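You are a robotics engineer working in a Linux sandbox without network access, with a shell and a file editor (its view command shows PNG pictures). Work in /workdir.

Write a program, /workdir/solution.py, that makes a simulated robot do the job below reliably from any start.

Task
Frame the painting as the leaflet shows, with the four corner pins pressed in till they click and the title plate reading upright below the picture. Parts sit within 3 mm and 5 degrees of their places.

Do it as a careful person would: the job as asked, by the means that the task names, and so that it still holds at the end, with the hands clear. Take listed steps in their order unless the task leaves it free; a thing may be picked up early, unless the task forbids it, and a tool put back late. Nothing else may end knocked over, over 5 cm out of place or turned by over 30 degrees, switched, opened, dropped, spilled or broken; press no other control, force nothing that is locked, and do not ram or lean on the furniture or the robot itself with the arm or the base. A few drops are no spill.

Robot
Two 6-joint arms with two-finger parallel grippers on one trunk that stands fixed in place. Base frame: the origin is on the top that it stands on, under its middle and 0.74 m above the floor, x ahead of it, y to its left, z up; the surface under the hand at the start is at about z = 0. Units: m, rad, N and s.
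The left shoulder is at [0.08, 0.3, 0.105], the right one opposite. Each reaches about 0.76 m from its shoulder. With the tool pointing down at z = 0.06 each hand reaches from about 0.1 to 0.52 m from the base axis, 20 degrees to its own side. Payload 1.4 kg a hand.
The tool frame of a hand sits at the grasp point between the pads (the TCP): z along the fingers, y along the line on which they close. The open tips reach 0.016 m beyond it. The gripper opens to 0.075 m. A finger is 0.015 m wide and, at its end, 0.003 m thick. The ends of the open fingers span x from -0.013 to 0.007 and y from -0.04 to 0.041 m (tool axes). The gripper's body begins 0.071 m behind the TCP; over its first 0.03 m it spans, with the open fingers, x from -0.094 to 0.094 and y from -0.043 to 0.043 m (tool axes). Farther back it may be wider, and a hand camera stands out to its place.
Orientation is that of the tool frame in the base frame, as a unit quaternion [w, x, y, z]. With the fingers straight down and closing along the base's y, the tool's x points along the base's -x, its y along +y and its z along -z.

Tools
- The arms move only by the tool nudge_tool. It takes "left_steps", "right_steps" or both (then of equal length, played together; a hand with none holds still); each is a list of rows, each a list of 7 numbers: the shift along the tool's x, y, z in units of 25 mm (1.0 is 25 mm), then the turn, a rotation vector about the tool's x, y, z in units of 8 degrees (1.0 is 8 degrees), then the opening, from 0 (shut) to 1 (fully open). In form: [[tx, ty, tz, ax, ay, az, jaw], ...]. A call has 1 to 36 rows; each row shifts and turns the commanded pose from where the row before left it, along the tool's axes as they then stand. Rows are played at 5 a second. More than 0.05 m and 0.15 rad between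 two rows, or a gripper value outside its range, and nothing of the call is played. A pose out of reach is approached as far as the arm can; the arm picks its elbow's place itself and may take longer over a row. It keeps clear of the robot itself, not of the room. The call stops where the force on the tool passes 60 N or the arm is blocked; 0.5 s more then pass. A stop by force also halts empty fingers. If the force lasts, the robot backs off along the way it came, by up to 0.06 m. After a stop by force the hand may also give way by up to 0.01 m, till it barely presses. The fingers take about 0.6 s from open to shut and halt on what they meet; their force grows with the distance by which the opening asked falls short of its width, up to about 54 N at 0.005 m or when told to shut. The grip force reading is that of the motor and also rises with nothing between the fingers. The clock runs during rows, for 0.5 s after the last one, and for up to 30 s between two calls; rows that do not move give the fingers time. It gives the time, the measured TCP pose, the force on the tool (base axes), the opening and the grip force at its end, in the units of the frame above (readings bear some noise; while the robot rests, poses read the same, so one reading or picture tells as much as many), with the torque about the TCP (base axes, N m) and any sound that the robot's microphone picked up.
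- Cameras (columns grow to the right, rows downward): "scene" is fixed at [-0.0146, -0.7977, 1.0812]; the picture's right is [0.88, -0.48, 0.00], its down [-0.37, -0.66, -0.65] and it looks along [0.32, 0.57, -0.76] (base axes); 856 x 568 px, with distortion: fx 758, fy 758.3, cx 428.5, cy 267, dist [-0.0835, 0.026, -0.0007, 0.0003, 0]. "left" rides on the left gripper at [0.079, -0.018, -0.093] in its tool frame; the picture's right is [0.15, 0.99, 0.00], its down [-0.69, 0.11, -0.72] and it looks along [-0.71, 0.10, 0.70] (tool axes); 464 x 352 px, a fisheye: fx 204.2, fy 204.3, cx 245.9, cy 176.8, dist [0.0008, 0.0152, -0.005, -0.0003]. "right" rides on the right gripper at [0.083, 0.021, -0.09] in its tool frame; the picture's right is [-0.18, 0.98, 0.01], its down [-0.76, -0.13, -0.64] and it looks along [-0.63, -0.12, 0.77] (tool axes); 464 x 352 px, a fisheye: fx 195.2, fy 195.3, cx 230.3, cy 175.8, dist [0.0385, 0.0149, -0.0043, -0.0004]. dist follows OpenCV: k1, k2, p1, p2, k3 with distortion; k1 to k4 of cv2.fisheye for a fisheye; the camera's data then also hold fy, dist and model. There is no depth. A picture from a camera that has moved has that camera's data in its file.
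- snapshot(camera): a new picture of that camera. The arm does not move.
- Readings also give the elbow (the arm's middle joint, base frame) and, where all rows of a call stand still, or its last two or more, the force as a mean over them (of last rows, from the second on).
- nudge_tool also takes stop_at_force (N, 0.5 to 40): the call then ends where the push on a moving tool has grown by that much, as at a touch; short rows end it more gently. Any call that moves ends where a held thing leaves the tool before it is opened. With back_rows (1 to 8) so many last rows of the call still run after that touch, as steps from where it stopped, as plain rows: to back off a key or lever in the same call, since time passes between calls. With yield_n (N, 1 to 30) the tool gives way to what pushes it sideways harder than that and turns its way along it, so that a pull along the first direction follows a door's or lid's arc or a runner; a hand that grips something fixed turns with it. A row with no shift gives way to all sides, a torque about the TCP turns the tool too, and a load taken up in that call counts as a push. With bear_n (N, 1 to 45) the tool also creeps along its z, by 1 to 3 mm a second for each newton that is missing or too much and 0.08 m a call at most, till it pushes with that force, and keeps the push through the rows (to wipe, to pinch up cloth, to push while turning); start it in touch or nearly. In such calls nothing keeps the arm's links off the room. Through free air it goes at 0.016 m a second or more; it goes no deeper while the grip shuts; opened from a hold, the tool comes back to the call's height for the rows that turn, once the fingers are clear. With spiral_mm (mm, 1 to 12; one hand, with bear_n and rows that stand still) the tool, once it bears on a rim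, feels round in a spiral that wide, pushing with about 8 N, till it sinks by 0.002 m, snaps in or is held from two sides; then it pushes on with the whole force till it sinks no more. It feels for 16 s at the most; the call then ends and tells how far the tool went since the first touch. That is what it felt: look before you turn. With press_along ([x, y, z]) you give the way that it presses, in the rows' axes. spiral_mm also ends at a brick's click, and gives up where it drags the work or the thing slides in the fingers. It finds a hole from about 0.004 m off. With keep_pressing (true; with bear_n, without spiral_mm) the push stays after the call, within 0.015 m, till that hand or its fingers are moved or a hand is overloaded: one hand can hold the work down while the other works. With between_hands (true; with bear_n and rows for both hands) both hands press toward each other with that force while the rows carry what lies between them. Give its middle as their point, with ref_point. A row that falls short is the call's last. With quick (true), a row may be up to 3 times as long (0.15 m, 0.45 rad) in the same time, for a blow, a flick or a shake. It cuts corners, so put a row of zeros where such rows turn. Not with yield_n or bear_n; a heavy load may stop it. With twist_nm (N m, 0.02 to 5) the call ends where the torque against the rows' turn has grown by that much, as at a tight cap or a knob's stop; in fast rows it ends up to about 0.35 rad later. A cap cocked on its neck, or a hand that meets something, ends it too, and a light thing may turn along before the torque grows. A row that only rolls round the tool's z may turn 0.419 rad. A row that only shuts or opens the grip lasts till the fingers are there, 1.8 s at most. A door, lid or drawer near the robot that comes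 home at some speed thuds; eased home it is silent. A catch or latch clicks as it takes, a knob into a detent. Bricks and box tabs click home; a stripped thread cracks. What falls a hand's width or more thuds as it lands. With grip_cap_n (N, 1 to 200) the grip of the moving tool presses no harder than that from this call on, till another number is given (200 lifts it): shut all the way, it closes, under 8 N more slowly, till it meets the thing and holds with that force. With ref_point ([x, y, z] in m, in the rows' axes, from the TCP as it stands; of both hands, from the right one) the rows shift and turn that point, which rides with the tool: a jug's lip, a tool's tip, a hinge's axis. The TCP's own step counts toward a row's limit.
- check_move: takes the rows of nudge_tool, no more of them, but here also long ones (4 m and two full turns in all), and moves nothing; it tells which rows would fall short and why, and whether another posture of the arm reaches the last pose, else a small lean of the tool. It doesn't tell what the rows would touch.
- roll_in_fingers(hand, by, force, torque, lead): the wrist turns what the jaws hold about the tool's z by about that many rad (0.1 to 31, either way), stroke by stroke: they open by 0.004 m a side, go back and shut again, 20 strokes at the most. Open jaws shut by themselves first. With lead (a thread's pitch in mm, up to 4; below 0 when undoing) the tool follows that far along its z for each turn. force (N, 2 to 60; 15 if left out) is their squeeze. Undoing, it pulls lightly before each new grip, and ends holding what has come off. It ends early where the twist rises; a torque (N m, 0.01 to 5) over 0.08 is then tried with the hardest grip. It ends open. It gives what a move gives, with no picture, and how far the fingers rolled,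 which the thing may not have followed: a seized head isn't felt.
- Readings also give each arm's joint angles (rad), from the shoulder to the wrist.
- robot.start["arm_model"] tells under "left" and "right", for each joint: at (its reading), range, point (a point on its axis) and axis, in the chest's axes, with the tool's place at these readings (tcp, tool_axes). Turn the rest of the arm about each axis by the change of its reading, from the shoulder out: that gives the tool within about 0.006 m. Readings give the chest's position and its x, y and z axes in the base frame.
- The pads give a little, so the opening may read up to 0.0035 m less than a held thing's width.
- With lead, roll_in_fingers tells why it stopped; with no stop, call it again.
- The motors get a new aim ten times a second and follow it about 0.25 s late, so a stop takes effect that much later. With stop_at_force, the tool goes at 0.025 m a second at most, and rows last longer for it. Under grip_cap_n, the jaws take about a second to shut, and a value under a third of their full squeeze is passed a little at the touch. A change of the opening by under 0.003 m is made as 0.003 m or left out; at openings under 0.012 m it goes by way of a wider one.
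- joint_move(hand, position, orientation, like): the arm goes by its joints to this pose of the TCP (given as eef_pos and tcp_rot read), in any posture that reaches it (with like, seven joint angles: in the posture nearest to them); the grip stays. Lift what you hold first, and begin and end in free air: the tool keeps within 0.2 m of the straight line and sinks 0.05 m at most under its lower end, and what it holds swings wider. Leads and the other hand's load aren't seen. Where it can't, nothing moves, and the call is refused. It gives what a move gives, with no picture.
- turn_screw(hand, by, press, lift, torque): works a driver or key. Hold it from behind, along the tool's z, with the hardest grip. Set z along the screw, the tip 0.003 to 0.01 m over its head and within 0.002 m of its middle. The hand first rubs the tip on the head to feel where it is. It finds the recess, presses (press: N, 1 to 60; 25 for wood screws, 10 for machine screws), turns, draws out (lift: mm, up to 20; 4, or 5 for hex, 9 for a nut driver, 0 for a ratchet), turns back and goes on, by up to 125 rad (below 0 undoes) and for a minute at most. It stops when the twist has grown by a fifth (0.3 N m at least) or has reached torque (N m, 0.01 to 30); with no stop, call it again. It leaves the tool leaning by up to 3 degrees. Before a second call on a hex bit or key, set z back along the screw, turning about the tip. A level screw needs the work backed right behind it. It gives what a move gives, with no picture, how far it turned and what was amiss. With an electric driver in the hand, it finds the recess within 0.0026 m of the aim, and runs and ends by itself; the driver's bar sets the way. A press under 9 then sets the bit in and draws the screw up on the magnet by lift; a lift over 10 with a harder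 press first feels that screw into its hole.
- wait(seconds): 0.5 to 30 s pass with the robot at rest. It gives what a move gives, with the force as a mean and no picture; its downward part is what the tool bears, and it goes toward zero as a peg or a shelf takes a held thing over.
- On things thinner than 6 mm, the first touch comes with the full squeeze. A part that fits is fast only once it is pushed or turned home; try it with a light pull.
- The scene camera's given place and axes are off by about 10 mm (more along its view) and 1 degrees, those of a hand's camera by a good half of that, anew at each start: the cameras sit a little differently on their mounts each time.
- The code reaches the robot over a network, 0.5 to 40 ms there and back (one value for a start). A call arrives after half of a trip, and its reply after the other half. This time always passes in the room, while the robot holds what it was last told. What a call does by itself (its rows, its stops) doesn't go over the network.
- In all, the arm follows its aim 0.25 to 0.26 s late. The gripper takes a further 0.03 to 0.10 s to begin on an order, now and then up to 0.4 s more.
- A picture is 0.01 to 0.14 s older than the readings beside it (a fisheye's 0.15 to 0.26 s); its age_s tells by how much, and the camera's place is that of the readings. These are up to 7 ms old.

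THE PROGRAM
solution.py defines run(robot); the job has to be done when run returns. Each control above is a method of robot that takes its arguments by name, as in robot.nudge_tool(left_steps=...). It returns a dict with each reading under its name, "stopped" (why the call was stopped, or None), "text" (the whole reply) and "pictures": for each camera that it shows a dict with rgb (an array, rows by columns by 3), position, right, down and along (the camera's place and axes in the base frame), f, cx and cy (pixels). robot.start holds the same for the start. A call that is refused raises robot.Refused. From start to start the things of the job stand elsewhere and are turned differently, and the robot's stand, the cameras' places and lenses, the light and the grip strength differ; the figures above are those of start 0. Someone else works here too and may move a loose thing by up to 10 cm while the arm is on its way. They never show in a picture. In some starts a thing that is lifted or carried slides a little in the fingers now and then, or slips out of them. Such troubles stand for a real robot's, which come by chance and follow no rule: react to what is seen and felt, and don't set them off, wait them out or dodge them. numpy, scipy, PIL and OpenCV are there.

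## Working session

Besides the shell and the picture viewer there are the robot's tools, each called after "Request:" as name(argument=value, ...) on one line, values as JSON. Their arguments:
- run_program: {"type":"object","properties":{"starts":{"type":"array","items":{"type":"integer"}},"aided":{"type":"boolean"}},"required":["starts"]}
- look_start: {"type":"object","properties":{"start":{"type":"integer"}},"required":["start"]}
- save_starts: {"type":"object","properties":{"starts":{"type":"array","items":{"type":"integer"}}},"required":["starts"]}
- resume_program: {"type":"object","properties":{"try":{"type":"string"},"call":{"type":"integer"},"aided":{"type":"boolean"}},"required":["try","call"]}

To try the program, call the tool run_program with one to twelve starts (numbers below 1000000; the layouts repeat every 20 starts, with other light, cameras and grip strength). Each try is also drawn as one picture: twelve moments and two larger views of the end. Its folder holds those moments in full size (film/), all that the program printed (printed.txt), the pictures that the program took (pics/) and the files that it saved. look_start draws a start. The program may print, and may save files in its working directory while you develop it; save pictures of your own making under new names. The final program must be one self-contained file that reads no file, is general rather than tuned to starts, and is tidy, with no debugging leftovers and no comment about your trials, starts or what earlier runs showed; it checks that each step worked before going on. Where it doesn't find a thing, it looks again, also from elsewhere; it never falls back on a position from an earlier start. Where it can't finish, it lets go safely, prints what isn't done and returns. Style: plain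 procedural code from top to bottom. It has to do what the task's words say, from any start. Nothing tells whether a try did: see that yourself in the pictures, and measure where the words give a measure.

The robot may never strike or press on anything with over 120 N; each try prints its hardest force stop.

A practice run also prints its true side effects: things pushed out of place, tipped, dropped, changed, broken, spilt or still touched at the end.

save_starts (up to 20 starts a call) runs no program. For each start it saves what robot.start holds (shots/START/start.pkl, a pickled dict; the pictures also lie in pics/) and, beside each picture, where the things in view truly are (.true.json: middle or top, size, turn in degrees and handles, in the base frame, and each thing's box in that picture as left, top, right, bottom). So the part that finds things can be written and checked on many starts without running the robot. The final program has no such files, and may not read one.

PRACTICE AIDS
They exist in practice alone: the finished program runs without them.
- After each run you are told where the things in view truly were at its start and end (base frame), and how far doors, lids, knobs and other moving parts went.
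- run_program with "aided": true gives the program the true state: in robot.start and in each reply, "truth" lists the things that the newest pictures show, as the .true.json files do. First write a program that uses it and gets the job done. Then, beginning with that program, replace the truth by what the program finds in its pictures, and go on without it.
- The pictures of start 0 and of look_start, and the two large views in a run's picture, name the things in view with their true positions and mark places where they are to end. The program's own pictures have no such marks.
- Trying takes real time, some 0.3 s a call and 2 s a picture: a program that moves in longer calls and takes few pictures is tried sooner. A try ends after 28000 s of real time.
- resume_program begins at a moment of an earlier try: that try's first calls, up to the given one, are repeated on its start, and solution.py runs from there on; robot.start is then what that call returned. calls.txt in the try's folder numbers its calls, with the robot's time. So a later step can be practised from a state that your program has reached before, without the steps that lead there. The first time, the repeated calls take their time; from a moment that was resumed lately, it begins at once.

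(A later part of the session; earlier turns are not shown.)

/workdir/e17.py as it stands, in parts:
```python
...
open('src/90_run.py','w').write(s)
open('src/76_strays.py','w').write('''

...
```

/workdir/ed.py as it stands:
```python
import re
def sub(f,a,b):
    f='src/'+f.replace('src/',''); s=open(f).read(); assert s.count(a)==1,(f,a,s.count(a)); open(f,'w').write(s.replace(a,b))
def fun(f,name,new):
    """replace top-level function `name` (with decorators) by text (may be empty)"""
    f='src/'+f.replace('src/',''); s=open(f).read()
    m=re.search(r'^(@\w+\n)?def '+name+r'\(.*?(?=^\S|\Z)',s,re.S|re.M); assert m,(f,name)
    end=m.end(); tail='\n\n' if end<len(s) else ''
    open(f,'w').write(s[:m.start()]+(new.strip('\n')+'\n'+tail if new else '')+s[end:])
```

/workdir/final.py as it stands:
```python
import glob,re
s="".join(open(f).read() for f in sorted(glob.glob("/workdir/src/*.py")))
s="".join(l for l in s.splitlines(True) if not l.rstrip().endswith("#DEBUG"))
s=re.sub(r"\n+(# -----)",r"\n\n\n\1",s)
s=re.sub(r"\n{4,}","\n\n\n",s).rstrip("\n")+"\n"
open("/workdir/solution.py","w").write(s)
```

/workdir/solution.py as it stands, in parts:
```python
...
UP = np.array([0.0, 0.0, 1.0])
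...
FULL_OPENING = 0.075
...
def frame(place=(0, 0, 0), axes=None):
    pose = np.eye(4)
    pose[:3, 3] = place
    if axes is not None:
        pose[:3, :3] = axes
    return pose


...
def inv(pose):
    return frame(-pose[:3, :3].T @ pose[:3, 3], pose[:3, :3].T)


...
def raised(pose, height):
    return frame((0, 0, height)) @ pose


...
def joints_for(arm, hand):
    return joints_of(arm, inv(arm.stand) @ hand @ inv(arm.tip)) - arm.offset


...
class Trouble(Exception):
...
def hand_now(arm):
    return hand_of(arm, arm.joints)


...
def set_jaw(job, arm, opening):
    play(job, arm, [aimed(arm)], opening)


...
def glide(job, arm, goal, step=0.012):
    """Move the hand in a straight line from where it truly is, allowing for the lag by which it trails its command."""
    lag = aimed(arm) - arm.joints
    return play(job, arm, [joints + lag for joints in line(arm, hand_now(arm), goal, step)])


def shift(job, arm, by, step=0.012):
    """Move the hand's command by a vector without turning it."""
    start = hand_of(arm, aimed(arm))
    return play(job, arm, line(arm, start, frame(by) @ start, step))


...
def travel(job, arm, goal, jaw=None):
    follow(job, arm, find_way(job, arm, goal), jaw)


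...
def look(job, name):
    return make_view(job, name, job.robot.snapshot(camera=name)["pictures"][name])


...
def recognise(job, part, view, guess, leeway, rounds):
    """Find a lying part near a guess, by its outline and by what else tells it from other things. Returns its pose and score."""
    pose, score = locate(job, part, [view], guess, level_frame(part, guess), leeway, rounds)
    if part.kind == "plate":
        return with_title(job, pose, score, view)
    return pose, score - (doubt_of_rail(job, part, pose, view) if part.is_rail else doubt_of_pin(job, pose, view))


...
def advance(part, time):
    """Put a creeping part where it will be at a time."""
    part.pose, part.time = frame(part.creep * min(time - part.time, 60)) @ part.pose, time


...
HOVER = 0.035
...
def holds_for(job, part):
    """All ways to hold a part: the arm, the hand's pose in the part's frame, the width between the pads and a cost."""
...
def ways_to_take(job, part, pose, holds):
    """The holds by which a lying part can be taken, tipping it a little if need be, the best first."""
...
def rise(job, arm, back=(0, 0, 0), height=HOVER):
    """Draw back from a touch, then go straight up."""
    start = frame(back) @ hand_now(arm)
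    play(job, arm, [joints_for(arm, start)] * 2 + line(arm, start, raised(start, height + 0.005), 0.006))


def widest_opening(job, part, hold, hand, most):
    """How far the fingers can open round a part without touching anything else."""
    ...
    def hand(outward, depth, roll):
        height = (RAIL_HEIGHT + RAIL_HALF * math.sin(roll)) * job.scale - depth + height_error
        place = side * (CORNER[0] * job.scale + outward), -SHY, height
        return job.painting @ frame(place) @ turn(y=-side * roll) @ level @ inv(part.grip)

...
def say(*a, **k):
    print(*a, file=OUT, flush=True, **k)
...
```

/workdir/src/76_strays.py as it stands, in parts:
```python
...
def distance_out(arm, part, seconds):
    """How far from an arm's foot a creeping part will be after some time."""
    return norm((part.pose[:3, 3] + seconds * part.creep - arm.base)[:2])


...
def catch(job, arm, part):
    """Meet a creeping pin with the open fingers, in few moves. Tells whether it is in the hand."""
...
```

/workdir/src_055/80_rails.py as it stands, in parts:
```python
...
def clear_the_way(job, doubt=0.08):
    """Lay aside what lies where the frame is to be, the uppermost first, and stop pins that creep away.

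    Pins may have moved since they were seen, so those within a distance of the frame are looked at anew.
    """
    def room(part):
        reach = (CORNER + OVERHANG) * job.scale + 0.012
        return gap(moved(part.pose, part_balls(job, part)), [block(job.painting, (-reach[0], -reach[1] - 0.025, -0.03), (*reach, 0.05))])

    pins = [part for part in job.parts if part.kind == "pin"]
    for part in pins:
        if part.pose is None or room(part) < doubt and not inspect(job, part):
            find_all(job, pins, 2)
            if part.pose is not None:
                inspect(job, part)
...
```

View /workdir/runs/083_start206/film.png

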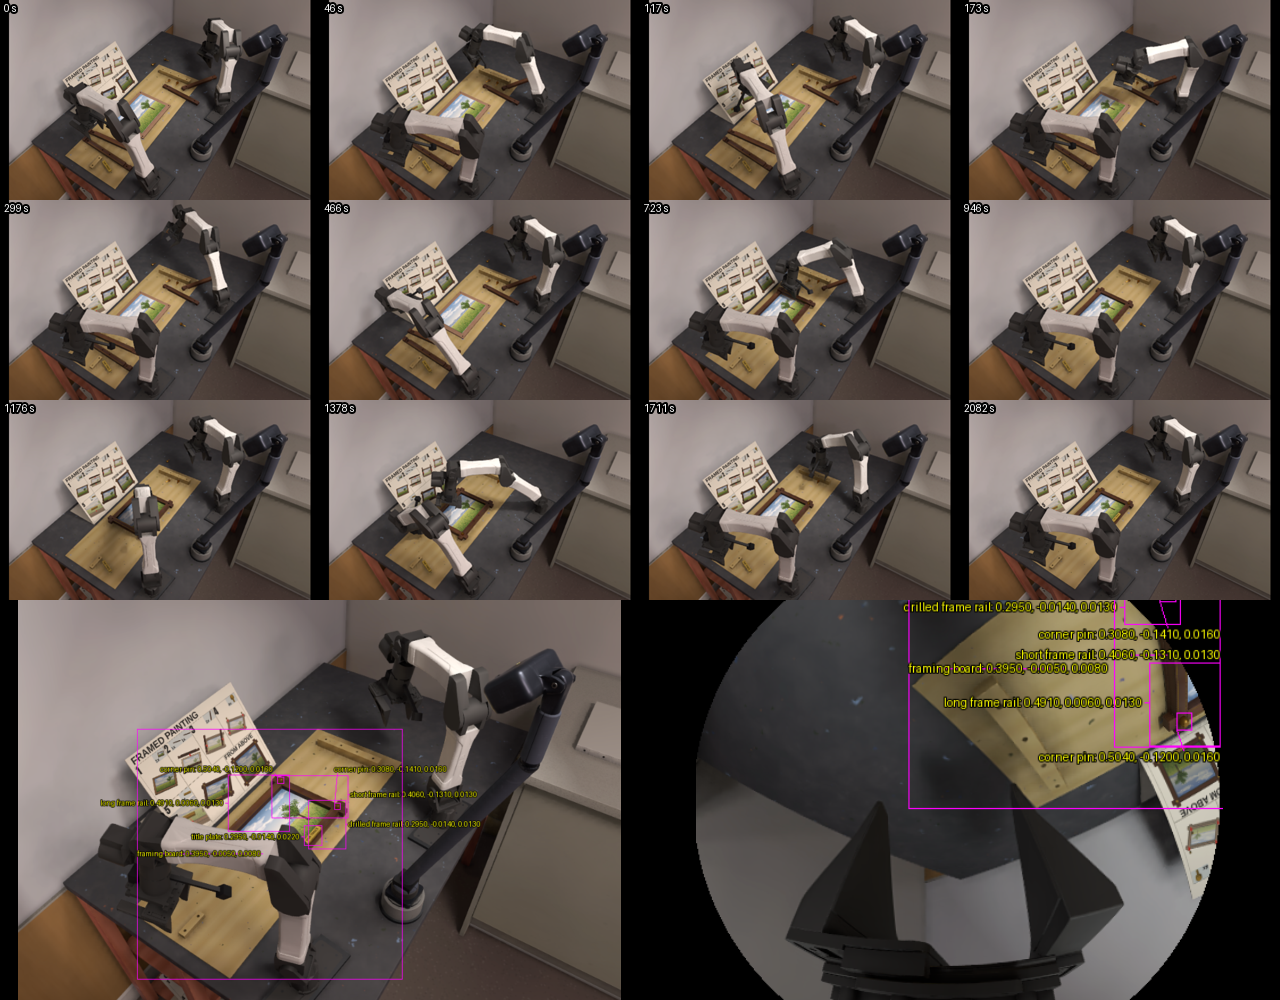

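```bash
cd /workdir && cp -r src src_083 && grep -v "#DEBUG" src/80_rails.py; grep -v "#DEBUG" src/84_pins.py
```

```text
# ---------------------------------------------------------------- the rails

SHY, ROLL = 0.012, 22 * DEG


def seat_of(job, kind, side):
    """A rail's place in the painting's frame, on the side where x or y has the given sign."""
    return flat(0, side * CORNER[1] * job.scale, 0, 0) if kind == "long" else flat(side * CORNER[0] * job.scale, 0, 0, np.pi / 2)


def misses(job, part):
    """How far a laid rail's two holes are from their places, in the painting's frame."""
    return holes_of(job, part, inv(job.painting) @ part.pose) - holes_of(job, part, part.seat)


def see_rail(job, part):
    """Measure by its holes how a rail lies at its seat. Returns how far they are from their places."""
    guesses = holes_of(job, part, job.painting @ part.seat)
    views = views_of_painting(job, guesses, 0.16)
    if part.kind == "long":
        part.pose, score = locate(job, part, views, job.painting @ part.seat, job.painting @ part.seat, (4, 3, 0.05, 0.05, 0.03, 1), 8)
        found = score > 0.45
    else:
        (a, first), (b, second) = (find_hole(views, frame(guess, job.painting[:3, :3]) @ frame((0, -0.006, 0.005)),
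                                             HOLE_RADIUS * job.scale, (0.01, 0.018, 0.008)) for guess in guesses)
        along = unit(b - a)
        across = unit(np.cross(UP, along))
        found = min(first, second) >= 2 and abs(norm(b - a) - 2 * part.span * job.scale) < 0.003
        if found:
            part.pose = frame((a + b) / 2, np.c_[along, across, np.cross(along, across)]) @ frame(-UP * RAIL_HEIGHT * job.scale)
    if not found:
        raise Trouble(f"the {part.name} does not lie as it should")
    return misses(job, part)


def in_the_way(job, part):
    reach = (CORNER + OVERHANG) * job.scale + 0.012
    return gap(moved(part.pose, part_balls(job, part)), [block(job.painting, (-reach[0], -reach[1] - 0.025, -0.03), (*reach, 0.05))]) < 0


def tidy_up(job):
    """See where the loose pins now are. Lay aside those that may stray and, the uppermost first, what lies where the frame is to be."""
    pins = [part for part in job.parts if part.kind == "pin" and part.seat is None]
    for part in sorted(pins, key=lambda part: not part.restless):
        if part.pose is not None:
            inspect(job, part)
    find_all(job, pins, 2)
    framed, awkward = all(part.done for part in job.parts if part.is_rail), set()

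    def must_move(part):
        return in_the_way(job, part) and not framed or may_stray(job, part) and id(part) not in awkward

    for _ in range(16):
        loose = [part for part in job.parts if part.pose is not None and part.seat is None and must_move(part)]
        if not loose:
            return
        part = max(loose, key=lambda part: part.creep.any() + part.restless + put(part.pose, part.middle)[2])
        if inspect(job, part) and must_move(part):
            if in_the_way(job, part):
                if not lay_aside(job, part):
                    jostle(job, part)
            elif not lay_aside(job, part, np.inf if part.restless else 7):
                awkward.add(id(part))


def turn_up(job, part):
    """Roll a rail over, face by face, till it lies the right way up. Returns a close view of it."""
    for _ in range(8):
        find_all(job, [part])
        view = inspect(job, part)
        if view is not None and not is_upset(part):
            return view
        if view is not None and not lay_aside(job, part):
            jostle(job, part)
    raise Trouble(f"the {part.name} does not lie the right way up")


def sort_long_rails(job):
    """Returns the plain long rail and the one that is drilled for the plate."""
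    rails = [part for part in job.parts if part.kind == "long"]
    for part in rails:
        view = turn_up(job, part)
        places = grid((0.006, 0.003), 0.001).reshape(-1, 3) + UP * RAIL_HEIGHT * job.scale
        part.drilled = sum(darkness(view, part.pose, places + (x * job.scale, 0, 0), PEG_HOLE) for x in (-PEG_PLACE, PEG_PLACE)).max()
    return sorted(rails, key=lambda part: part.drilled)


def lay_long_rail(job, part, side):
    """Set a long rail down beside the raised canvas and draw it against it with the outer finger."""
    seat = seat_of(job, "long", side)
    arm, goal = fetch(job, [part], lambda part: alike(part, frame((0, side * 0.005, 0.0015)) @ seat))
    bring(job, arm, goal)
    hand, inward = job.painting @ goal @ inv(part.grip), -side * job.painting[:3, 1]
    lower(job, arm, hand)
    let_go(job, arm, 0.005)
    part.pose, part.seat = job.painting @ seat, seat
    slide(job, arm, UP, hand[:3, 3] + 0.001 * UP)
    slide(job, arm, inward, hand[:3, 3] + 0.009 * inward)
    rise(job, arm, -0.003 * inward)


def push_along(job, part, way, distance):
    """Push a laid rail lengthwise by its end. The direction is in the painting's frame."""
    ends = put(inv(job.painting) @ part.pose, np.outer((-1, 1), (part.span + OVERHANG, 0, 0)) * job.scale)
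    poke(job, np.r_[ends[np.argmin(ends @ way), :2], 0.011], way, distance)


def line_up(job, part, side, lapped):
    """Check that a laid long rail lies along the canvas, and draw or push it there where it is a little off and not yet lapped."""
    for attempt in range(7):
        x, y, _ = see_rail(job, part).T
        if abs(x[0]) > 0.016 or np.abs(y).max() > 0.008:
            break
        if abs(x[0]) > (0.006 if lapped else 0.0017 + 0.0005 * attempt):
            push_along(job, part, (-np.sign(x[0]), 0, 0), abs(x[0]) + 0.0008)
        elif (side * y).min() < -0.002:
            draw(job, part, (0, side, 0), 0.002 - (side * y).min())
        elif (side * y).max() > (0.0025 if lapped else 0.0015):
            draw(job, part, (0, -side, 0), 0.002 + (side * y).mean())
        else:
            return
    raise Trouble(f"the {part.name} does not lie along the canvas")


def lap(job, arm, goal, side):
    """Work the held short rail into the long rails' notches: its inner edge feels its way in first and sweeps them into line."""
    part, out, height_error = arm.held, side * job.painting[:3, 0], 0.0
    notches = [side * misses(job, rail)[:, 0].mean() for rail in job.parts if rail.kind == "long"]
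    level = frame(axes=(turn(y=side * ROLL) @ goal)[:3, :3])

    def hand(outward, depth, roll):
        height = (RAIL_HEIGHT + RAIL_HALF * math.sin(roll)) * job.scale - depth + height_error
        place = side * (CORNER[0] * job.scale + outward), -SHY, height
        return job.painting @ frame(place) @ turn(y=-side * roll) @ level @ inv(part.grip)

    touching = hand(max(notches) + 0.005, 0.0085, ROLL)
    lower(job, arm, raised(touching, 0.004), 0.0009)
    for _ in range(9):
        if arm.force[2] < 4.5 and (hand_now(arm) - touching)[2, 3] > -0.0045:
            shift(job, arm, UP * -0.0015)
    height_error = min((hand_now(arm) - touching)[2, 3], 0.002)
    swept = hand(min(notches) - 0.003, 0.005, ROLL)
    slide(job, arm, UP, swept[:3, 3])
    slide(job, arm, -out, swept[:3, 3])
    ahead = frame(out * ((hand_now(arm) - swept)[:3, 3] @ out))
    glide(job, arm, ahead @ hand(min(notches) - 0.0055, 0.0075, ROLL / 2), 0.003)
    glide(job, arm, ahead @ hand(min(notches) - 0.007, 0.0085, 0), 0.003)
    slide(job, arm, UP, hand(0, 0.0075, 0)[:3, 3])
    slide(job, arm, out, hand(0.0025, 0.0075, 0)[:3, 3])


def lay_short_rail(job, side):
    """Lap a short rail a little shy of its place, then push it along by its end till it drops flush."""
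    seat = seat_of(job, "short", side)
    loose = [part for part in job.parts if part.kind == "short" and not part.done]
    dipped = frame(seat[:3, 3] + (side * 0.004, -SHY, RAIL_HEIGHT * job.scale)) @ turn(y=-side * ROLL) @ turn(z=np.pi / 2)
    arm, goal = fetch(job, loose, lambda part: alike(part, dipped))
    part = arm.held
    bring(job, arm, goal)
    lap(job, arm, goal, side)
    let_go(job, arm)
    rise(job, arm)
    part.seat = seat
    return part


def settle(job, part, side, top, bottom):
    """Coax a lapped short rail down flush: push it along, draw the top rail in under it, or draw it off the canvas's edge."""
    pokes = draws = outward = 0
    while True:
        x, y, z = see_rail(job, part).T
        if z.mean() < 0.0011 and z.max() < 0.002:
            for rail, place in ((bottom, x[0]), (top, x[1])):
                rail.pose = frame(job.painting[:3, 0] * (place - misses(job, rail)[0, 0])) @ rail.pose
            return
        if z.mean() > 0.0105 or y.mean() > 0.006 or pokes + draws > 5 or outward > 1:
            raise Trouble(f"the {part.name} does not drop into the notches")
        if z.max() < 0.0055:
            draw(job, part, (side, 0, 0), 0.0015)
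            outward += 1
        elif z[0] < 0.0055 and pokes > draws:
            draw(job, top, (0, -1, 0), 0.002 + misses(job, top)[:, 1].mean())
            draws += 1
        else:
            push_along(job, part, (0, 1, 0), 0.0017 - y.mean() + 0.0007 * pokes)
            pokes += 1


def build_frame(job, top, bottom):
    """Lay the long rails, then the short ones. Rails that were laid before are checked, and done again where they have shifted."""
    short_rails = [part for part in job.parts if part.kind == "short"]
    for part in short_rails:
        if not (part.done and top.done and bottom.done):
            part.seat, part.done = None, False
    for part, side in ((top, 1), (bottom, -1)):
        tidy_up(job)
        if not part.done:
            lay_long_rail(job, part, side)
        part.done = False
        line_up(job, part, side, any(rail.done for rail in short_rails))
        part.done = True
    for side in (1, -1):
        tidy_up(job)
        part = next((part for part in short_rails if part.done and side * part.seat[0, 3] > 0), None) or lay_short_rail(job, side)
        part.done = False
        settle(job, part, side, top, bottom)
        part.done = True


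# ---------------------------------------------------------------- pins and plate

def sockets(job, part, pose):
    """The holes that take the part's shaft or pegs when it sits at a pose, their radius, and how far those stand out."""
    places, radius, length = ([0], HOLE_RADIUS, -SHAFT[-1][1]) if part.kind == "pin" else ([-PEG_PLACE, PEG_PLACE], PEG_HOLE, -PEG[-1][1])
    return put(pose, np.outer(places, (job.scale, 0, 0))), radius * job.scale, length * job.scale


def crosswise(eye, target, views):
    """How nearly an eye looks at a target from the side, for the view to which it stands most across."""
    ways = unit((np.array([eye] + [view.pose[:3, 3] for view in views]) - target) * [1, 1, 0.3])
    return np.abs(np.cross(ways[0], ways)[:, 2]).max()


def watch(job, arm, seat, views):
    """Place the other hand's camera to see the held part over its seat from a new side. Returns its view or None."""
    holes, _, length = sockets(job, arm.held, job.painting @ seat)
    points = [hole + UP * np.linspace(0, length * 0.6 + 0.008, 8)[:, None] for hole in holes]
    points = np.vstack([holes.mean(0)] + points + [put(job.painting, job.spots[:2 * len(holes)] * job.scale)])

    def liking(eye, target):
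        return crosswise(eye, target, views) - 1.5 * abs(from_above(eye, target) - 0.5)

    return go_and_look(job, other(job, arm), points, 0.13, liking, 0.035, 2.2)


def tie_to_holes(job, arm, seat, view):
    """Correct a view's pose by the holes under the held part. Tells whether it shows any."""
    holes, radius, _ = sockets(job, arm.held, job.painting @ seat)
    anchor(job, view)
    local = inv(hand_now(arm) @ arm.held.grip)
    eye, body = put(local, view.pose[:3, 3]), arm.held.boxes[:1] * job.scale
    holes = [hole for hole in holes if not hidden(eye, put(local, rim(hole, radius)[:, :3]), body).any()]
    found = [find_hole([view], frame(hole), radius, (0.004, 0.004, 0.002)) + (hole,) for hole in holes]
    errors = [hole - place for place, seen, hole in found if seen]
    if errors:
        view.pose = frame(np.mean(errors, axis=0)) @ view.pose
    return bool(errors)


def sight(job, arm, seat):
    """Measure from two sides how the held part stands over its seat, and note that in its grip. Tells whether it was seen."""
    part, views, own = arm.held, [], look(job, arm.name)
    for attempt in range(4):
        view = watch(job, arm, seat, views) if attempt else own
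        if view is not None and tie_to_holes(job, arm, seat, view):
            views.append(view)
            if crosswise(view.pose[:3, 3], hand_now(arm)[:3, 3], views) > 0.6:
                break
    else:
        views += [own] * all(view is not own for view in views)
    guess = hand_now(arm) @ part.grip
    pivot = frame(guess[:3, 3], hand_now(arm)[:3, :3])
    pose, score = locate(job, part, views, guess, pivot, (2.5, 2, 2.5, 1, 5, 1.5), 10)
    if score > 0.4:
        part.grip = inv(hand_now(arm)) @ pose
    return score > 0.4


def askew(job, arm, seat):
    """How far the held part is turned from its seat, in units of what its holes put up with."""
    leeway = (3, 3, 360) if arm.held.kind == "pin" else (3, 1.5, 0.7)
    return norm(rotvec(inv(job.painting @ seat) @ hand_now(arm) @ arm.held.grip) / DEG / leeway)


def sink(job, arm, point, target, step, depth, force):
    """Lower a point of the hand onto a target, till a pin clicks or up to a depth below it or a force. Returns the depth reached.

    What holds the hand up would bend the soft wrist and drag the work aside, so each joint is braced against it.
    While the push is light, the hand also circles a little to slip off edges.
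    """
    start, lag, clicks = hand_now(arm), aimed(arm) - arm.joints, job.clicks
    lifts = np.array([put(hand_of(arm, arm.joints + turned) - start, point)[2] for turned in 1e-4 * np.eye(6)]) / 1e-4
    brace = lifts / STIFFNESS / (lifts @ (lifts / STIFFNESS))
    first = miss = target - put(start, point)
    way, held_up, growth, reached = first * [1, 1, 0], 0.0, 0.0, first[2]
    for _ in range(20):
        clicked = job.clicks > clicks
        way[2] -= step + min(0.15 * max(held_up, 0), 0.002)
        circle = [0.002 * rot(UP * angle * DEG)[:, 0] for angle in range(0, 361, 45) if growth > 0.6 * step and arm.force[2] < 12]
        braced = max(0.0, held_up + 0.5 * growth - 0.001)
        path = [joints_for(arm, frame(way + aside + braced * UP) @ start) + lag - braced * brace for aside in circle + [0]]
        cut = play(job, arm, [(aimed(arm) + path[0]) / 2] + path)["cut"]
        miss = target - put(hand_now(arm), point)
        growth = first[2] - miss[2] - way[2] - held_up
        held_up, reached = held_up + growth, max(reached, miss[2])
        way[:2] += 0.5 * miss[:2] * (arm.force[2] < 12)
        if cut or clicked or reached > depth or arm.force[2] > force or norm(miss[:2]) > 0.004 + 0.0002 * arm.force[2]:
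            break
    for again in range(3):
        if not again or arm.force[2] > 7:
            play(job, arm, np.linspace(aimed(arm), arm.joints + lag, 5)[1:])
    return reached


def dip(job, arm, seat):
    """Ease the held part's shaft or pegs down into their holes till they meet something. Returns how deep they got."""
    _, _, length = sockets(job, arm.held, seat)
    tip, hole = put(arm.held.grip, -UP * length), put(job.painting, seat[:3, 3])
    for step in range(14):
        miss = hole - put(hand_now(arm), tip)
        if miss[2] > -0.003 and norm(miss[:2]) < 0.0004 + 0.00004 * step:
            break
        shift(job, arm, np.r_[0.7 * miss[:2], np.clip(0.6 * (miss[2] + 0.002), -0.002, 0.002)], 0.003)
    depth = sink(job, arm, tip, hole, 0.002, min(length + 0.002, 0.012), arm.force[2] + (13 if arm.held.kind == "pin" else 7))
    return depth


def insert(job, arm, seat):
    """Bring the held part's shaft or pegs into their holes with no force, and let go. seat is in the painting's frame."""
    part = arm.held
    _, _, length = sockets(job, part, seat)
    bring(job, arm, raised(seat, length - 0.012))
    poised = job.painting @ raised(seat, length + 0.009)
    lower(job, arm, poised @ inv(part.grip), 0.002)
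    for attempt in range(10):
        still_held(arm)
        if not (sight(job, arm, seat) or sight(job, arm, seat)):
            raise Trouble(f"the {part.name} has shifted in the fingers")
        far_off = askew(job, arm, seat) > 2.5
        for _ in range(2):
            if askew(job, arm, seat) > 1:
                glide(job, arm, poised @ inv(part.grip), 0.004)
        if far_off and attempt % 2 == 0:
            continue
        depth = dip(job, arm, seat)
        if depth > 0.006:
            part.seat, part.squared = seat, hand_now(arm)[:3, 1] @ job.painting[:3, :3]
            let_go(job, arm)
            rise(job, arm)
            return
        shift(job, arm, UP * (0.01 + depth), 0.004)
        steer(job, arm, part.grip[:3, 3], poised[:3, 3], 0.003, 3)
    raise Trouble(f"the {part.name} does not go into its hole")


def press(job, part, width, force):
    """Press a part down in its seat till it clicks or up to a force.

    With a width it is gripped, across the way that it was last gripped, and set straight; else shut fingertips push on its top.
    """
    def spot():
        height = 0.0045 - 0.002 * (len(part.missed) % 3) if width else part.points[:, 2].max() + 0.003
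        return frame(put(part.pose, UP * height), job.painting[:3, :3])

    hands = [turn(z=yaw * DEG) @ turn(y=lean * DEG) @ DOWN @ frame((width / 10 or 0.0035 * np.tanh(lean / 8), 0, 0))
             for yaw, lean in product(range(0, 360, 15), range(-35, 36, 5))]
    holds = [SimpleNamespace(arm=arm, hand=hand, width=width, cost=6 * norm(hand[:2, 2]) + 2 * abs(hand[:3, 1] @ part.squared))
             for arm, hand in product(job.arms, hands)]
    options = easiest(job, holds, [spot()], things_near(job, part, part.pose))
    if not options:
        raise Trouble(f"no hand can press on the {part.name}")
    arm, hand = options[0][1].arm, options[0][1].hand
    view = hover(job, arm, spot() @ hand, 0.05)
    follow_painting(job, view)
    pose, score = locate(job, part, [view], part.pose, job.painting @ raised(part.seat, -0.004), (0.4, 0.4, 3, 8, 8, 0.5), 14)
    part.pose, part.squared = pose if score > 0.45 else part.pose, hand[:3, 1]
    hand = spot() @ hand
    set_jaw(job, arm, 2.2 * width)
    lower(job, arm, hand)
    set_jaw(job, arm, 0.0)
    if abs(arm.opening - width) < 0.004:
        aside = (job.painting @ part.seat - spot())[:3, 3] * [1, 1, 0]
        if width and norm(aside) > 0.002:
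            shift(job, arm, aside, 0.0015)
        sink(job, arm, np.zeros(3), hand_now(arm)[:3, 3], 0.0035, 0.04, force)
    else:
        part.missed.append(hand)
    set_jaw(job, arm, 1.8 * width)
    rise(job, arm)


def see_pin(job, part):
    """Look from two sides how a pin sits in its hole. Returns its pose in its seat's frame, or None where it is not there."""
    views = views_of_painting(job, sockets(job, part, raised(job.painting @ part.seat, 0.008))[0], 0.15)
    seat = job.painting @ part.seat
    part.pose, score = best_fit(locate(job, part, views, raised(seat, height), raised(seat, -0.004), (1.2, 1.2, 3, 5, 5, 1), 12)
                                for height in (0, 0.006, 0.012, 0.018))
    return inv(seat) @ part.pose if score > 0.45 else None


def set_pin(job, sign):
    """Put a pin into a corner's hole and press it in till it clicks."""
    seat = frame(np.r_[sign * CORNER, RAIL_HEIGHT] * job.scale)
    pins = [part for part in job.parts if part.kind == "pin" and not part.done]
    if all(part.seat is None for part in pins):
        if len(pins) > 1:
            tidy_up(job)
        arm, goal = fetch(job, pins, lambda part: alike(part, raised(seat, 0.009)))
        job.clicks = 0
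        insert(job, arm, raised(goal, -0.009))
    part = next(part for part in pins if part.seat is not None)
    part.pose, straight = job.painting @ raised(seat, 0.011), False
    for force in (35, 40, 47, 47, 47):
        if not job.clicks:
            press(job, part, 0.0 if straight else 2 * HEAD[0][0] * job.scale, force)
        off = frame() if job.clicks else see_pin(job, part)
        if off is None:
            lose(part)
            raise Trouble(f"a {part.name} is not in its hole")
        if job.clicks or straight and force > 40 and off[2, 3] < 0.0012:
            part.pose, part.done = job.painting @ seat, True
            return
        straight = off[2, 3] < (0.002 if straight else 0.011) and norm(off[:2, 3]) < 0.0025
    raise Trouble(f"a {part.name} does not click in")


def set_plate(job):
    """Put the title plate upright into the bottom rail's holes and see that it sits flat."""
    seat = flat(0, -CORNER[1] * job.scale, RAIL_HEIGHT * job.scale, 0)
    part = next(part for part in job.parts if part.kind == "plate")
    if part.seat is None:
        arm, _ = fetch(job, [part], lambda part: [raised(seat, 0.001)])
        insert(job, arm, seat)
    for force in (12, 20, 35, 0):
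        views = views_of_painting(job, sockets(job, part, raised(job.painting @ seat, 0.008))[0], 0.15)
        off = title_shift(job, job.painting @ seat, views)
        if off is not None and norm(off[:2]) < 0.003:
            part.pose, part.done = job.painting @ seat @ frame(off), off[2] < 0.002
            if part.done:
                return
            if force:
                press(job, part, 0.0, force)
    part.seat = None
    raise Trouble(f"the {part.name} does not sit upright in its holes")
```

```bash
cd /workdir && sed -n '/MARK set_pin call 726/,$p' runs/083_start502/out.txt | cut -c1-170 | head -90
```

```text
=== MARK set_pin call 726 t 1631.1 real 2406 cpu 207
plan title plate [-0.332 -0.115 -0.   ] (2.8, True)
  not at its place title plate -0.11
plan title plate [-0.251 -0.062 -0.002] (24.5, False)
take title plate left score 0.87 [ 0.08  0.88 -0.22] [ 0.02  0.39 -0.1 ] cost 24.5 [-0.07 -0.44 -0.89]
  down [-0.07  0.39 -0.36] [-0.07 -0.88  0.22] 4 0.0  opening 0.064 0.065 [-0.91  1.14 -1.01] [-0.22 -1.1  -0.16]
  in hand 0.94 [ 0.77 -0.07  1.49] [-0.07 -1.89  0.42] 0.064
plan title plate [ 0.209 -0.097 -0.001] (8.9, False)
take title plate right score 0.86 [ 2.55 -1.58  1.1 ] [-0.21  0.16  0.27] cost 8.9 [-0.15  0.07 -0.99]
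  down [-0.29 -0.27  0.43] [-0.01 -0.04 -0.12] 2 0.0  opening 0.064 0.065 [-0.46 -0.44  0.4 ] [-0.02 -0.05 -0.06]
  in hand 0.93 [0.57 0.06 0.2 ] [-0.01 -0.34  0.11] 0.064
plan title plate [ 0.521 -0.176 -0.004] (5.0, True)
take title plate right score 0.51 [ 5.04  1.31 -0.08] [ 0.19 -0.25 -0.81] cost 5.0 [ 0.17  0.03 -0.98]
  down [-0.72 -0.01  0.32] [-0.24  0.06  0.06] 1 0.0  opening 0.064 0.065 [-0.88 -0.14 -0.06] [ 0.07  0.31 -0.15]
  in hand 0.84 [-5.59 -0.12 -0.22] [ 0.05  3.25 -0.05] 0.064
    view right [[-0.6, 0.6, 1.3], [0.0, 0.1, 0.5]] [ -1. -11.  11.]    view left [[0.6, 1.3, 0.8]] [-21.  -0.   7.]  sight 0.67 [ 0.11 -2.02 17.13] [ 1.06 -0.2   0.2 ] ch
  dip 6 [0.2 0.5 1.8] 0.4 0 ->[-0.2  0.7  1.3]2o[-0.  -0.7 -2.8]0[ 0.2 -0.4 -4.1]0[ 0.2 -0.4 -4.1]4o[ 0.2  0.6 -3.7]6o[ 0.5 -0.4 -4.5]15
    view right [[0.6, -0.1, -0.2], [-0.1, -0.0, 0.5]] [ -1. -11.  11.]    view left [] [-21.   6.   5.]    view left [[1.6, 3.7, 2.1]] [-24.   3.   9.]  sight 0.77 [-2.69
  dip 5 [0.1 0.1 2.7] 0.3 1 ->[ 0.  -0.8  0.2]1[ 0.2  0.  -1.2]1[ 0.6 -0.7 -2.2]2[ 0.4 -0.3 -2.8]5o[ 1.3  0.1 -3.2]9
    view right [[-2.2, 0.1, 2.2], [-1.9, 1.1, 2.0]] [ -1. -12.  10.]    view left [] [-24.   1.   5.]    view left [] [-25.   1.   7.]    view left [] [-11.   7.  16.]  s
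  dip 5 [-0.5  0.2  2.4] 0.4 2 ->[0.7 0.5 0.6]1[ 0.9 -0.5 -1.9]2[ 1.  -0.6 -2.2]4o[ 1.   0.3 -2.6]6o[ 0.9 -0.  -3. ]11
    view right [[-2.1, 0.0, 1.9], [-0.3, 0.3, 0.4]] [ -1. -12.   9.]    view left [] [-23.   4.   4.]    view left [[0.4, -1.8, -0.2]] [-23.   3.   8.]  sight 0.79 [-1.21
  dip 5 [0.4 0.1 2.2] 0.8 1 ->[ 1.  -1.1 -0.9]2[ 1.1 -0.3 -2. ]2[ 1.3 -0.4 -2.7]5o[ 0.5 -0.4 -2.3]7o[-0.4 -1.  -2.9]14
    view right [[-1.6, -1.0, 1.5], [-1.6, -0.2, 1.3]] [ -1. -12.   9.]    view left [] [-23. -12.   7.]    view left [] [-25.   5.  12.]    view left [[-2.3, -2.4, -0.4]]
  dip 9 [0.  0.2 1.2] 0.1 2 ->[ 1.   0.6 -0.8]4[ 0.5 -0.3 -0.9]10
    view right [[-1.2, -0.7, 0.8], [2.1, -1.6, -1.1]] [ -1. -12.   8.]    view left [[-0.6, -1.7, -0.4]] [-25.   6.   9.]  sight 0.7 [-0.23 -0.31 12.37] [-6.95 -0.55  0.7
  dip 7 [ 0.5 -0.4  1.7] 0.2 0 ->[0.2 0.6 0.5]-1[-2.1  0.8 -0.6]2[-0.4  0.9 -2. ]0[ 0.7 -0.3 -3.7]6[ 0.8  0.9 -3.7]8
    view right [[2.0, -0.7, -1.5], [-0.1, -0.8, -0.4]] [ -1. -13.   7.]    view left [[-0.1, -1.0, 0.3]] [-25.   6.  10.]  sight 0.82 [-0.05  2.72 17.76] [-8.18  0.56 -0.
    view right [[1.7, -1.1, -0.6], [2.4, -1.7, -0.6]] [ -1. -14.   5.]    view left [[0.8, 1.9, 1.5]] [-17.   2.   9.]  sight 0.87 [ 3.38  3.62 19.97] [ 5.87  0.12 -0.25]
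  dip 4 [0.3 0.4 2.5] 0.6 0 ->[-0.9  0.5  1.8]2o[-0.5 -0.4 -1.5]-1[-0.1  0.3 -1.5]1o[-0.7 -0.3 -2.1]7
    view right [[-0.2, -0.3, -1.2], [1.7, -1.5, -2.0]] [ -1. -14.   6.]    view left [[-0.3, -0.9, 0.0]] [-22.   9.   9.]  sight 0.9 [-1.98 -2.31 14.22] [-6.7  -0.25 -0.2
  dip 6 [-0.2  0.4  1.5] 0.2 2 ->[-1.1  0.8 -0. ]2[ 0.9  1.  -1.7]4[ 0.4  1.6 -1.8]7o[-1.   1.9 -3.4]2[ 0.   1.1 -5.6]2[ 0.8  1.4 -7. ]7[ 0.9  1.3 -7.9]9o[ 1.2  1.2 -7.9]

  plate [-0.0002 -0.0011  0.0005]
=== MARK set_plate call 955 t 2076.8 real 2955 cpu 255
=== MARK withdraw call 958 t 2084.4 real 2959 cpu 255
```

```bash
cd /workdir && python3 final.py && python3 lint.py solution.py x; python3 -m py_compile solution.py; wc solution.py; awk 'length>140' solution.py | wc -l; grep -nE "say\(|keep\(|mark\(|open\(|pickle|truth|DEBUG|sys\.|traceback|\.score|print" solution.py; grep -nE "#" solution.py | cut -c1-190; sed -n '/pins that are on the move/,/the rails$/p' solution.py
```

```text
unused globals {'run'}
unused in catch {'cost'}
unused in liking {'target'}
unused attributes set()
  2727  18336 136000 solution.py
0
2723:        print(f"Stopped: {trouble}. Not in place: {', '.join(part.name for part in job.parts if not part.done)}.")
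2727:        print(f"The hands are not clear: {trouble}.")
19:# The kit's sizes at scale 1 (m); the scale is measured. Heights count from the top of the painting's mount.
37:# A finger's sections: distance behind the tip, near and far edge along the hand's x, thickness.
42:# Half widths and tops of the foot, neck and pole of the robot's mast, and how far back the arms may go.
46:# ---------------------------------------------------------------- poses and cameras
143:# ---------------------------------------------------------------- arm kinematics
144:# Joints here are: swing, shoulder, elbow, wrist pitch, wrist side tilt and roll.
220:# ---------------------------------------------------------------- keeping clear of things
330:# ---------------------------------------------------------------- moving
333:STIFFNESS = np.array([400, 400, 300, 13, 13, 13])  # N m / rad, of the joints
506:    # Rows are relative, so the tracked command would drift from the robot's if the readings did not pull it back.
523:# ---------------------------------------------------------------- pictures
678:# ---------------------------------------------------------------- fitting outlines
679:# An outline is an array of rows: point, direction along the edge, direction across it and the kind of edge.
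779:# ---------------------------------------------------------------- the painting as a landmark
782:AHEAD = flat(0.38, 0, 0.01, -np.pi / 2)  # the middle of the arms' reach, where the search begins
927:# ---------------------------------------------------------------- getting to know the arms
1059:# ---------------------------------------------------------------- the parts
1060:# A rail's frame lies in the middle of its underside, a pin's under its head, the plate's under its block; z is up
1061:# once the part is in place, and x runs along rails and plate.
1211:# ---------------------------------------------------------------- holes as point marks
1261:# ---------------------------------------------------------------- reading the plate
1304:# ---------------------------------------------------------------- finding the parts
1667:# ---------------------------------------------------------------- choosing how to hold a part
1670:# The plate can be left on its pegs, on pegs and edge, on its edge, about to drop onto its edge, or on its face.
1896:# ---------------------------------------------------------------- taking and carrying
2158:# ---------------------------------------------------------------- pins that are on the move from the start
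2241:# ---------------------------------------------------------------- the rails
2450:# ---------------------------------------------------------------- pins and plate
2677:# ---------------------------------------------------------------- the job
2679:PATIENCE = 3600  # s for one step
# ---------------------------------------------------------------- pins that are on the move from the start

def distance_out(arm, part, seconds):
    """How far from an arm's foot a creeping part will be after some time."""
    return norm((part.pose[:3, 3] + seconds * part.creep - arm.base)[:2])


def creeping_pins(job, arm):
    """Look twice at the far table. Returns the view, and the pins that are about to creep out of reach, the most urgent first."""
    pins = [part for part in job.parts if part.kind == "pin"]
    patch = grid((0.14, 0.2), 0.04).reshape(-1, 3) + (0.62, arm.side * 0.37, 0)
    view = go_and_look(job, arm, np.vstack([patch.mean(0), patch]), 0.25, height=0.09, haste=0.15)
    then = job.time
    if view is None:
        return None, []
    find_parts(job, [view], pins)
    pause(job, arm, 1)
    view, strays = look(job, arm.name), []
    for part in pins:
        if part.pose is not None:
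            before = part.pose
            guesses = [before @ frame(UP * along) for along in (0, 0.005, 0.01, 0.015)]
            part.pose, _ = best_fit(recognise(job, part, view, guess, (2, 1, 0.2, 0.1, 0.3, 2), 8) for guess in guesses)
            note_creep(job, part, before, then)
            strays += [part] * bool(norm(part.creep) > 0.0008 and may_stray(job, part) and distance_out(arm, part, 250) > 0.6)
    return view, sorted(strays, key=lambda part: -distance_out(arm, part, 40))


def catch(job, arm, part):
    """Meet a creeping pin with the open fingers, in few moves. Tells whether it is in the hand."""
    advance(part, job.time + 9)
    holds = [hold for hold in holds_for(job, part) if hold.arm is arm and 0.01 < hold.width < 0.02]
    ways = ways_to_take(job, part, part.pose, holds)
    for cost, hold, start in sorted(ways, key=lambda way: way[0] + np.abs(joints_for(arm, way[2] @ way[1].hand) - arm.joints).max())[:1]:
        pinch = inv(part.pose) @ frame(-0.003 * part.pose[:3, 2]) @ start @ hold.hand
        travel(job, arm, joints_for(arm, raised(part.pose @ pinch, HOVER)), FULL_OPENING)
        advance(part, job.time)
        view = look(job, arm.name)
        pose, score = recognise(job, part, view, part.pose, (8, 8, 4, 0.1, 1, 5), 20)
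        part.pose = pose if score > 0.45 else part.pose
        advance(part, job.time + 4.5)
        hand = part.pose @ pinch
        arm.jaw = widest_opening(job, part, hold, hand, 0.026)
        glide(job, arm, raised(hand, 0.003), 0.008)
        for _ in range(4):
            if arm.force[2] < 5:
                advance(part, job.time + 2)
                shift(job, arm, (part.pose @ pinch - hand_now(arm))[:3, 3] * [0.8, 0.8, 0] - 0.005 * UP)
        set_jaw(job, arm, 0.0)
        if arm.opening > 0.003:
            arm.held, part.hold, part.grip, part.creep = part, hold, inv(hold.hand) @ frame(0.003 * UP), np.zeros(3)
        rise(job, arm)
    return arm.held is part


def put_by(job, arm, view):
    """Lay the caught pin on ground that the view shows to be bare, or else look round for a free place."""
    part, best = arm.held, None
    for _, pose in zip(range(400), resting_places(job, part)):
        ground = put(level_frame(part, pose), grid((0.04, 0.04), 0.004)) - 0.008 * UP
        if in_sight(view, ground).all() and np.ptp(warmth(sample(blur(view.log, 1.5), pixels(view, ground)))) < 0.15:
            move = best_move(job, part, [(unrest(job, part, pose, True), part.hold, None)], rolled(part, pose))
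            best = move if move and (best is None or move.cost < best.cost) else best
    if best:
        lay_down(job, arm, best.goal)
    else:
        find_parts(job, look_round(job, [arm], NEAR), job.parts)
        empty_hands(job)


def catch_strays(job):
    """Before anything else, try to bring back the pins that would have crept out of reach by the time that all is measured."""
    arm = job.arms[1]
    with suppress(Exception):
        calibrate(job, [arm], 2)
        view, strays = creeping_pins(job, arm)
        for part in strays:
            if catch(job, arm, part):
                put_by(job, arm, view)
    for part in job.parts:
        part.pose, part.last, part.creep, part.restless = None, None, np.zeros(3), False


# ---------------------------------------------------------------- the rails
```

```bash
cd /workdir && cat > e.py <<'EOF'
from ed import *
f="src/76_strays.py"
fun(f,"catch",'''def catch(job, arm, part):
    """Meet a creeping pin with the open fingers, in few moves. Tells whether it is in the hand."""
    advance(part, job.time + 9)
    holds = [hold for hold in holds_for(job, part) if hold.arm is arm and 0.01 < hold.width < 0.02]
    ways = ways_to_take(job, part, part.pose, holds)
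    if not ways:
        return False
    _, hold, start = min(ways, key=lambda way: way[0] + np.abs(joints_for(arm, way[2] @ way[1].hand) - arm.joints).max())
    pinch = inv(part.pose) @ frame(-0.003 * part.pose[:3, 2]) @ start @ hold.hand
    travel(job, arm, joints_for(arm, raised(part.pose @ pinch, HOVER)), FULL_OPENING)
    advance(part, job.time)
    pose, score = recognise(job, part, look(job, arm.name), part.pose, (8, 8, 4, 0.1, 1, 5), 20)
    say("catch", round(job.time, 1), (start @ hold.hand)[2, :3], round(score, 2), pose[:3, 3], ((pose - part.pose)[:3, 3] * 1000).round(1))  #DEBUG
    part.pose = pose if score > 0.45 else part.pose
    advance(part, job.time + 4.5)
    arm.jaw = widest_opening(job, part, hold, part.pose @ pinch, 0.026)
    glide(job, arm, raised(part.pose @ pinch, 0.003), 0.008)
    for _ in range(4):
        if arm.force[2] < 5:
            advance(part, job.time + 2)
            shift(job, arm, (part.pose @ pinch - hand_now(arm))[:3, 3] * [0.8, 0.8, 0] - 0.005 * UP)
    set_jaw(job, arm, 0.0)
    say("  opening", arm.opening, round(job.time, 1), round(distance_out(arm, part, 0), 3))  #DEBUG
    if arm.opening > 0.003:
        arm.held, part.hold, part.grip, part.creep = part, hold, inv(hold.hand) @ frame(0.003 * UP), np.zeros(3)
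    rise(job, arm)
    return arm.held is part
''')
sub(f,"pins that are on the move from the start\n\n","pins that creep away\n\nBRINK = (0.62, -0.37, 0)  # the table beyond the pins' end of the board, where the right arm's reach ends\n\n\n")
sub(f,"+ (0.62, arm.side * 0.37, 0)","+ BRINK")
sub(f,"np.vstack([patch.mean(0), patch])","np.vstack([BRINK, patch])")
EOF
python3 e.py && python3 final.py && python3 lint.py solution.py x; python3 -m py_compile solution.py; sed -n 1,45p solution.py; cp solution.py final_084.py
```

```text
unused globals {'run'}
unused in liking {'target'}
unused attributes set()
"""Frame the painting: long rails, short rails, four corner pins, then the title plate."""
import math
from functools import lru_cache
from contextlib import suppress
from itertools import product
from types import SimpleNamespace

import cv2
import numpy as np
from scipy.spatial.distance import cdist
from scipy.spatial.transform import Rotation

DEG = np.pi / 180
UP = np.array([0.0, 0.0, 1.0])
DOWN = np.diag([-1.0, 1.0, -1.0, 1.0])
FULL_OPENING = 0.075


# The kit's sizes at scale 1 (m); the scale is measured. Heights count from the top of the painting's mount.
KIT = [("long rail", "long", 2), ("short rail", "short", 2), ("title plate", "plate", 1), ("corner pin", "pin", 4)]
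CANVAS = np.array([0.119, 0.089])
CANVAS_TOP = 0.0038
MOUNT = np.array([0.142, 0.112])
CORNER = np.array([0.132, 0.102])
BOARD = np.array([0.438, 0.164])
BOARD_TOP, TABLE_TOP = -0.009, -0.013
HOLE_RADIUS = 0.0035
SIGNS = [(-1, -1), (1, -1), (1, 1), (-1, 1)]
RAIL_HALF, RAIL_HEIGHT, NOTCH_HALF, OVERHANG, INLAY = 0.012, 0.018, 0.0125, 0.028, 0.0086
HEAD = [(0.0081, 0.0), (0.0081, 0.0098), (0.0063, 0.0129)]
SHAFT = [(0.0026, 0.0), (0.0026, -0.0212), (0.0015, -0.0224)]
PLATE, TITLE = np.array([0.035, 0.008, 0.008]), "FAR TREES"
PEG, PEG_PLACE, PEG_HOLE = [(0.0022, 0.0), (0.0022, -0.008), (0.0015, -0.009)], 0.024, 0.0027
FIXTURES = [((-0.142, -0.112, -0.02), (0.142, 0.112, 0.0)), ((-0.119, -0.089, -0.02), (0.119, 0.089, CANVAS_TOP)),
            ((-0.424, -0.012, -0.02), (-0.35, 0.012, 0.005)), ((0.3585, -0.115, -0.02), (0.3875, 0.115, 0.02))]
HOLDER_HOLES = np.array([(0.373, y, 0.0195) for y in (-0.09, -0.03, 0.03, 0.09)])
# A finger's sections: distance behind the tip, near and far edge along the hand's x, thickness.
FINGERTIP_AS_SEEN = [(0.001, 0.0062, -0.0047, 0.0026), (0.031, 0.007, -0.029, 0.0076)]
FINGER_SECTIONS = [(0.0, 0.005, -0.005, 0.003), (0.003, 0.007, -0.008, 0.003), (0.008, 0.007, -0.012, 0.005),
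                   (0.014, 0.007, -0.017, 0.006), (0.022, 0.007, -0.023, 0.008), (0.034, 0.007, -0.033, 0.012),
                   (0.05, 0.007, -0.05, 0.019), (0.07, 0.007, -0.085, 0.025), (0.085, 0.007, -0.093, 0.025)]
# Half widths and tops of the foot, neck and pole of the robot's mast, and how far back the arms may go.
MAST, REAR = [(0.056, 0.06), (0.045, 0.125), (0.03, 0.9)], -0.11
```

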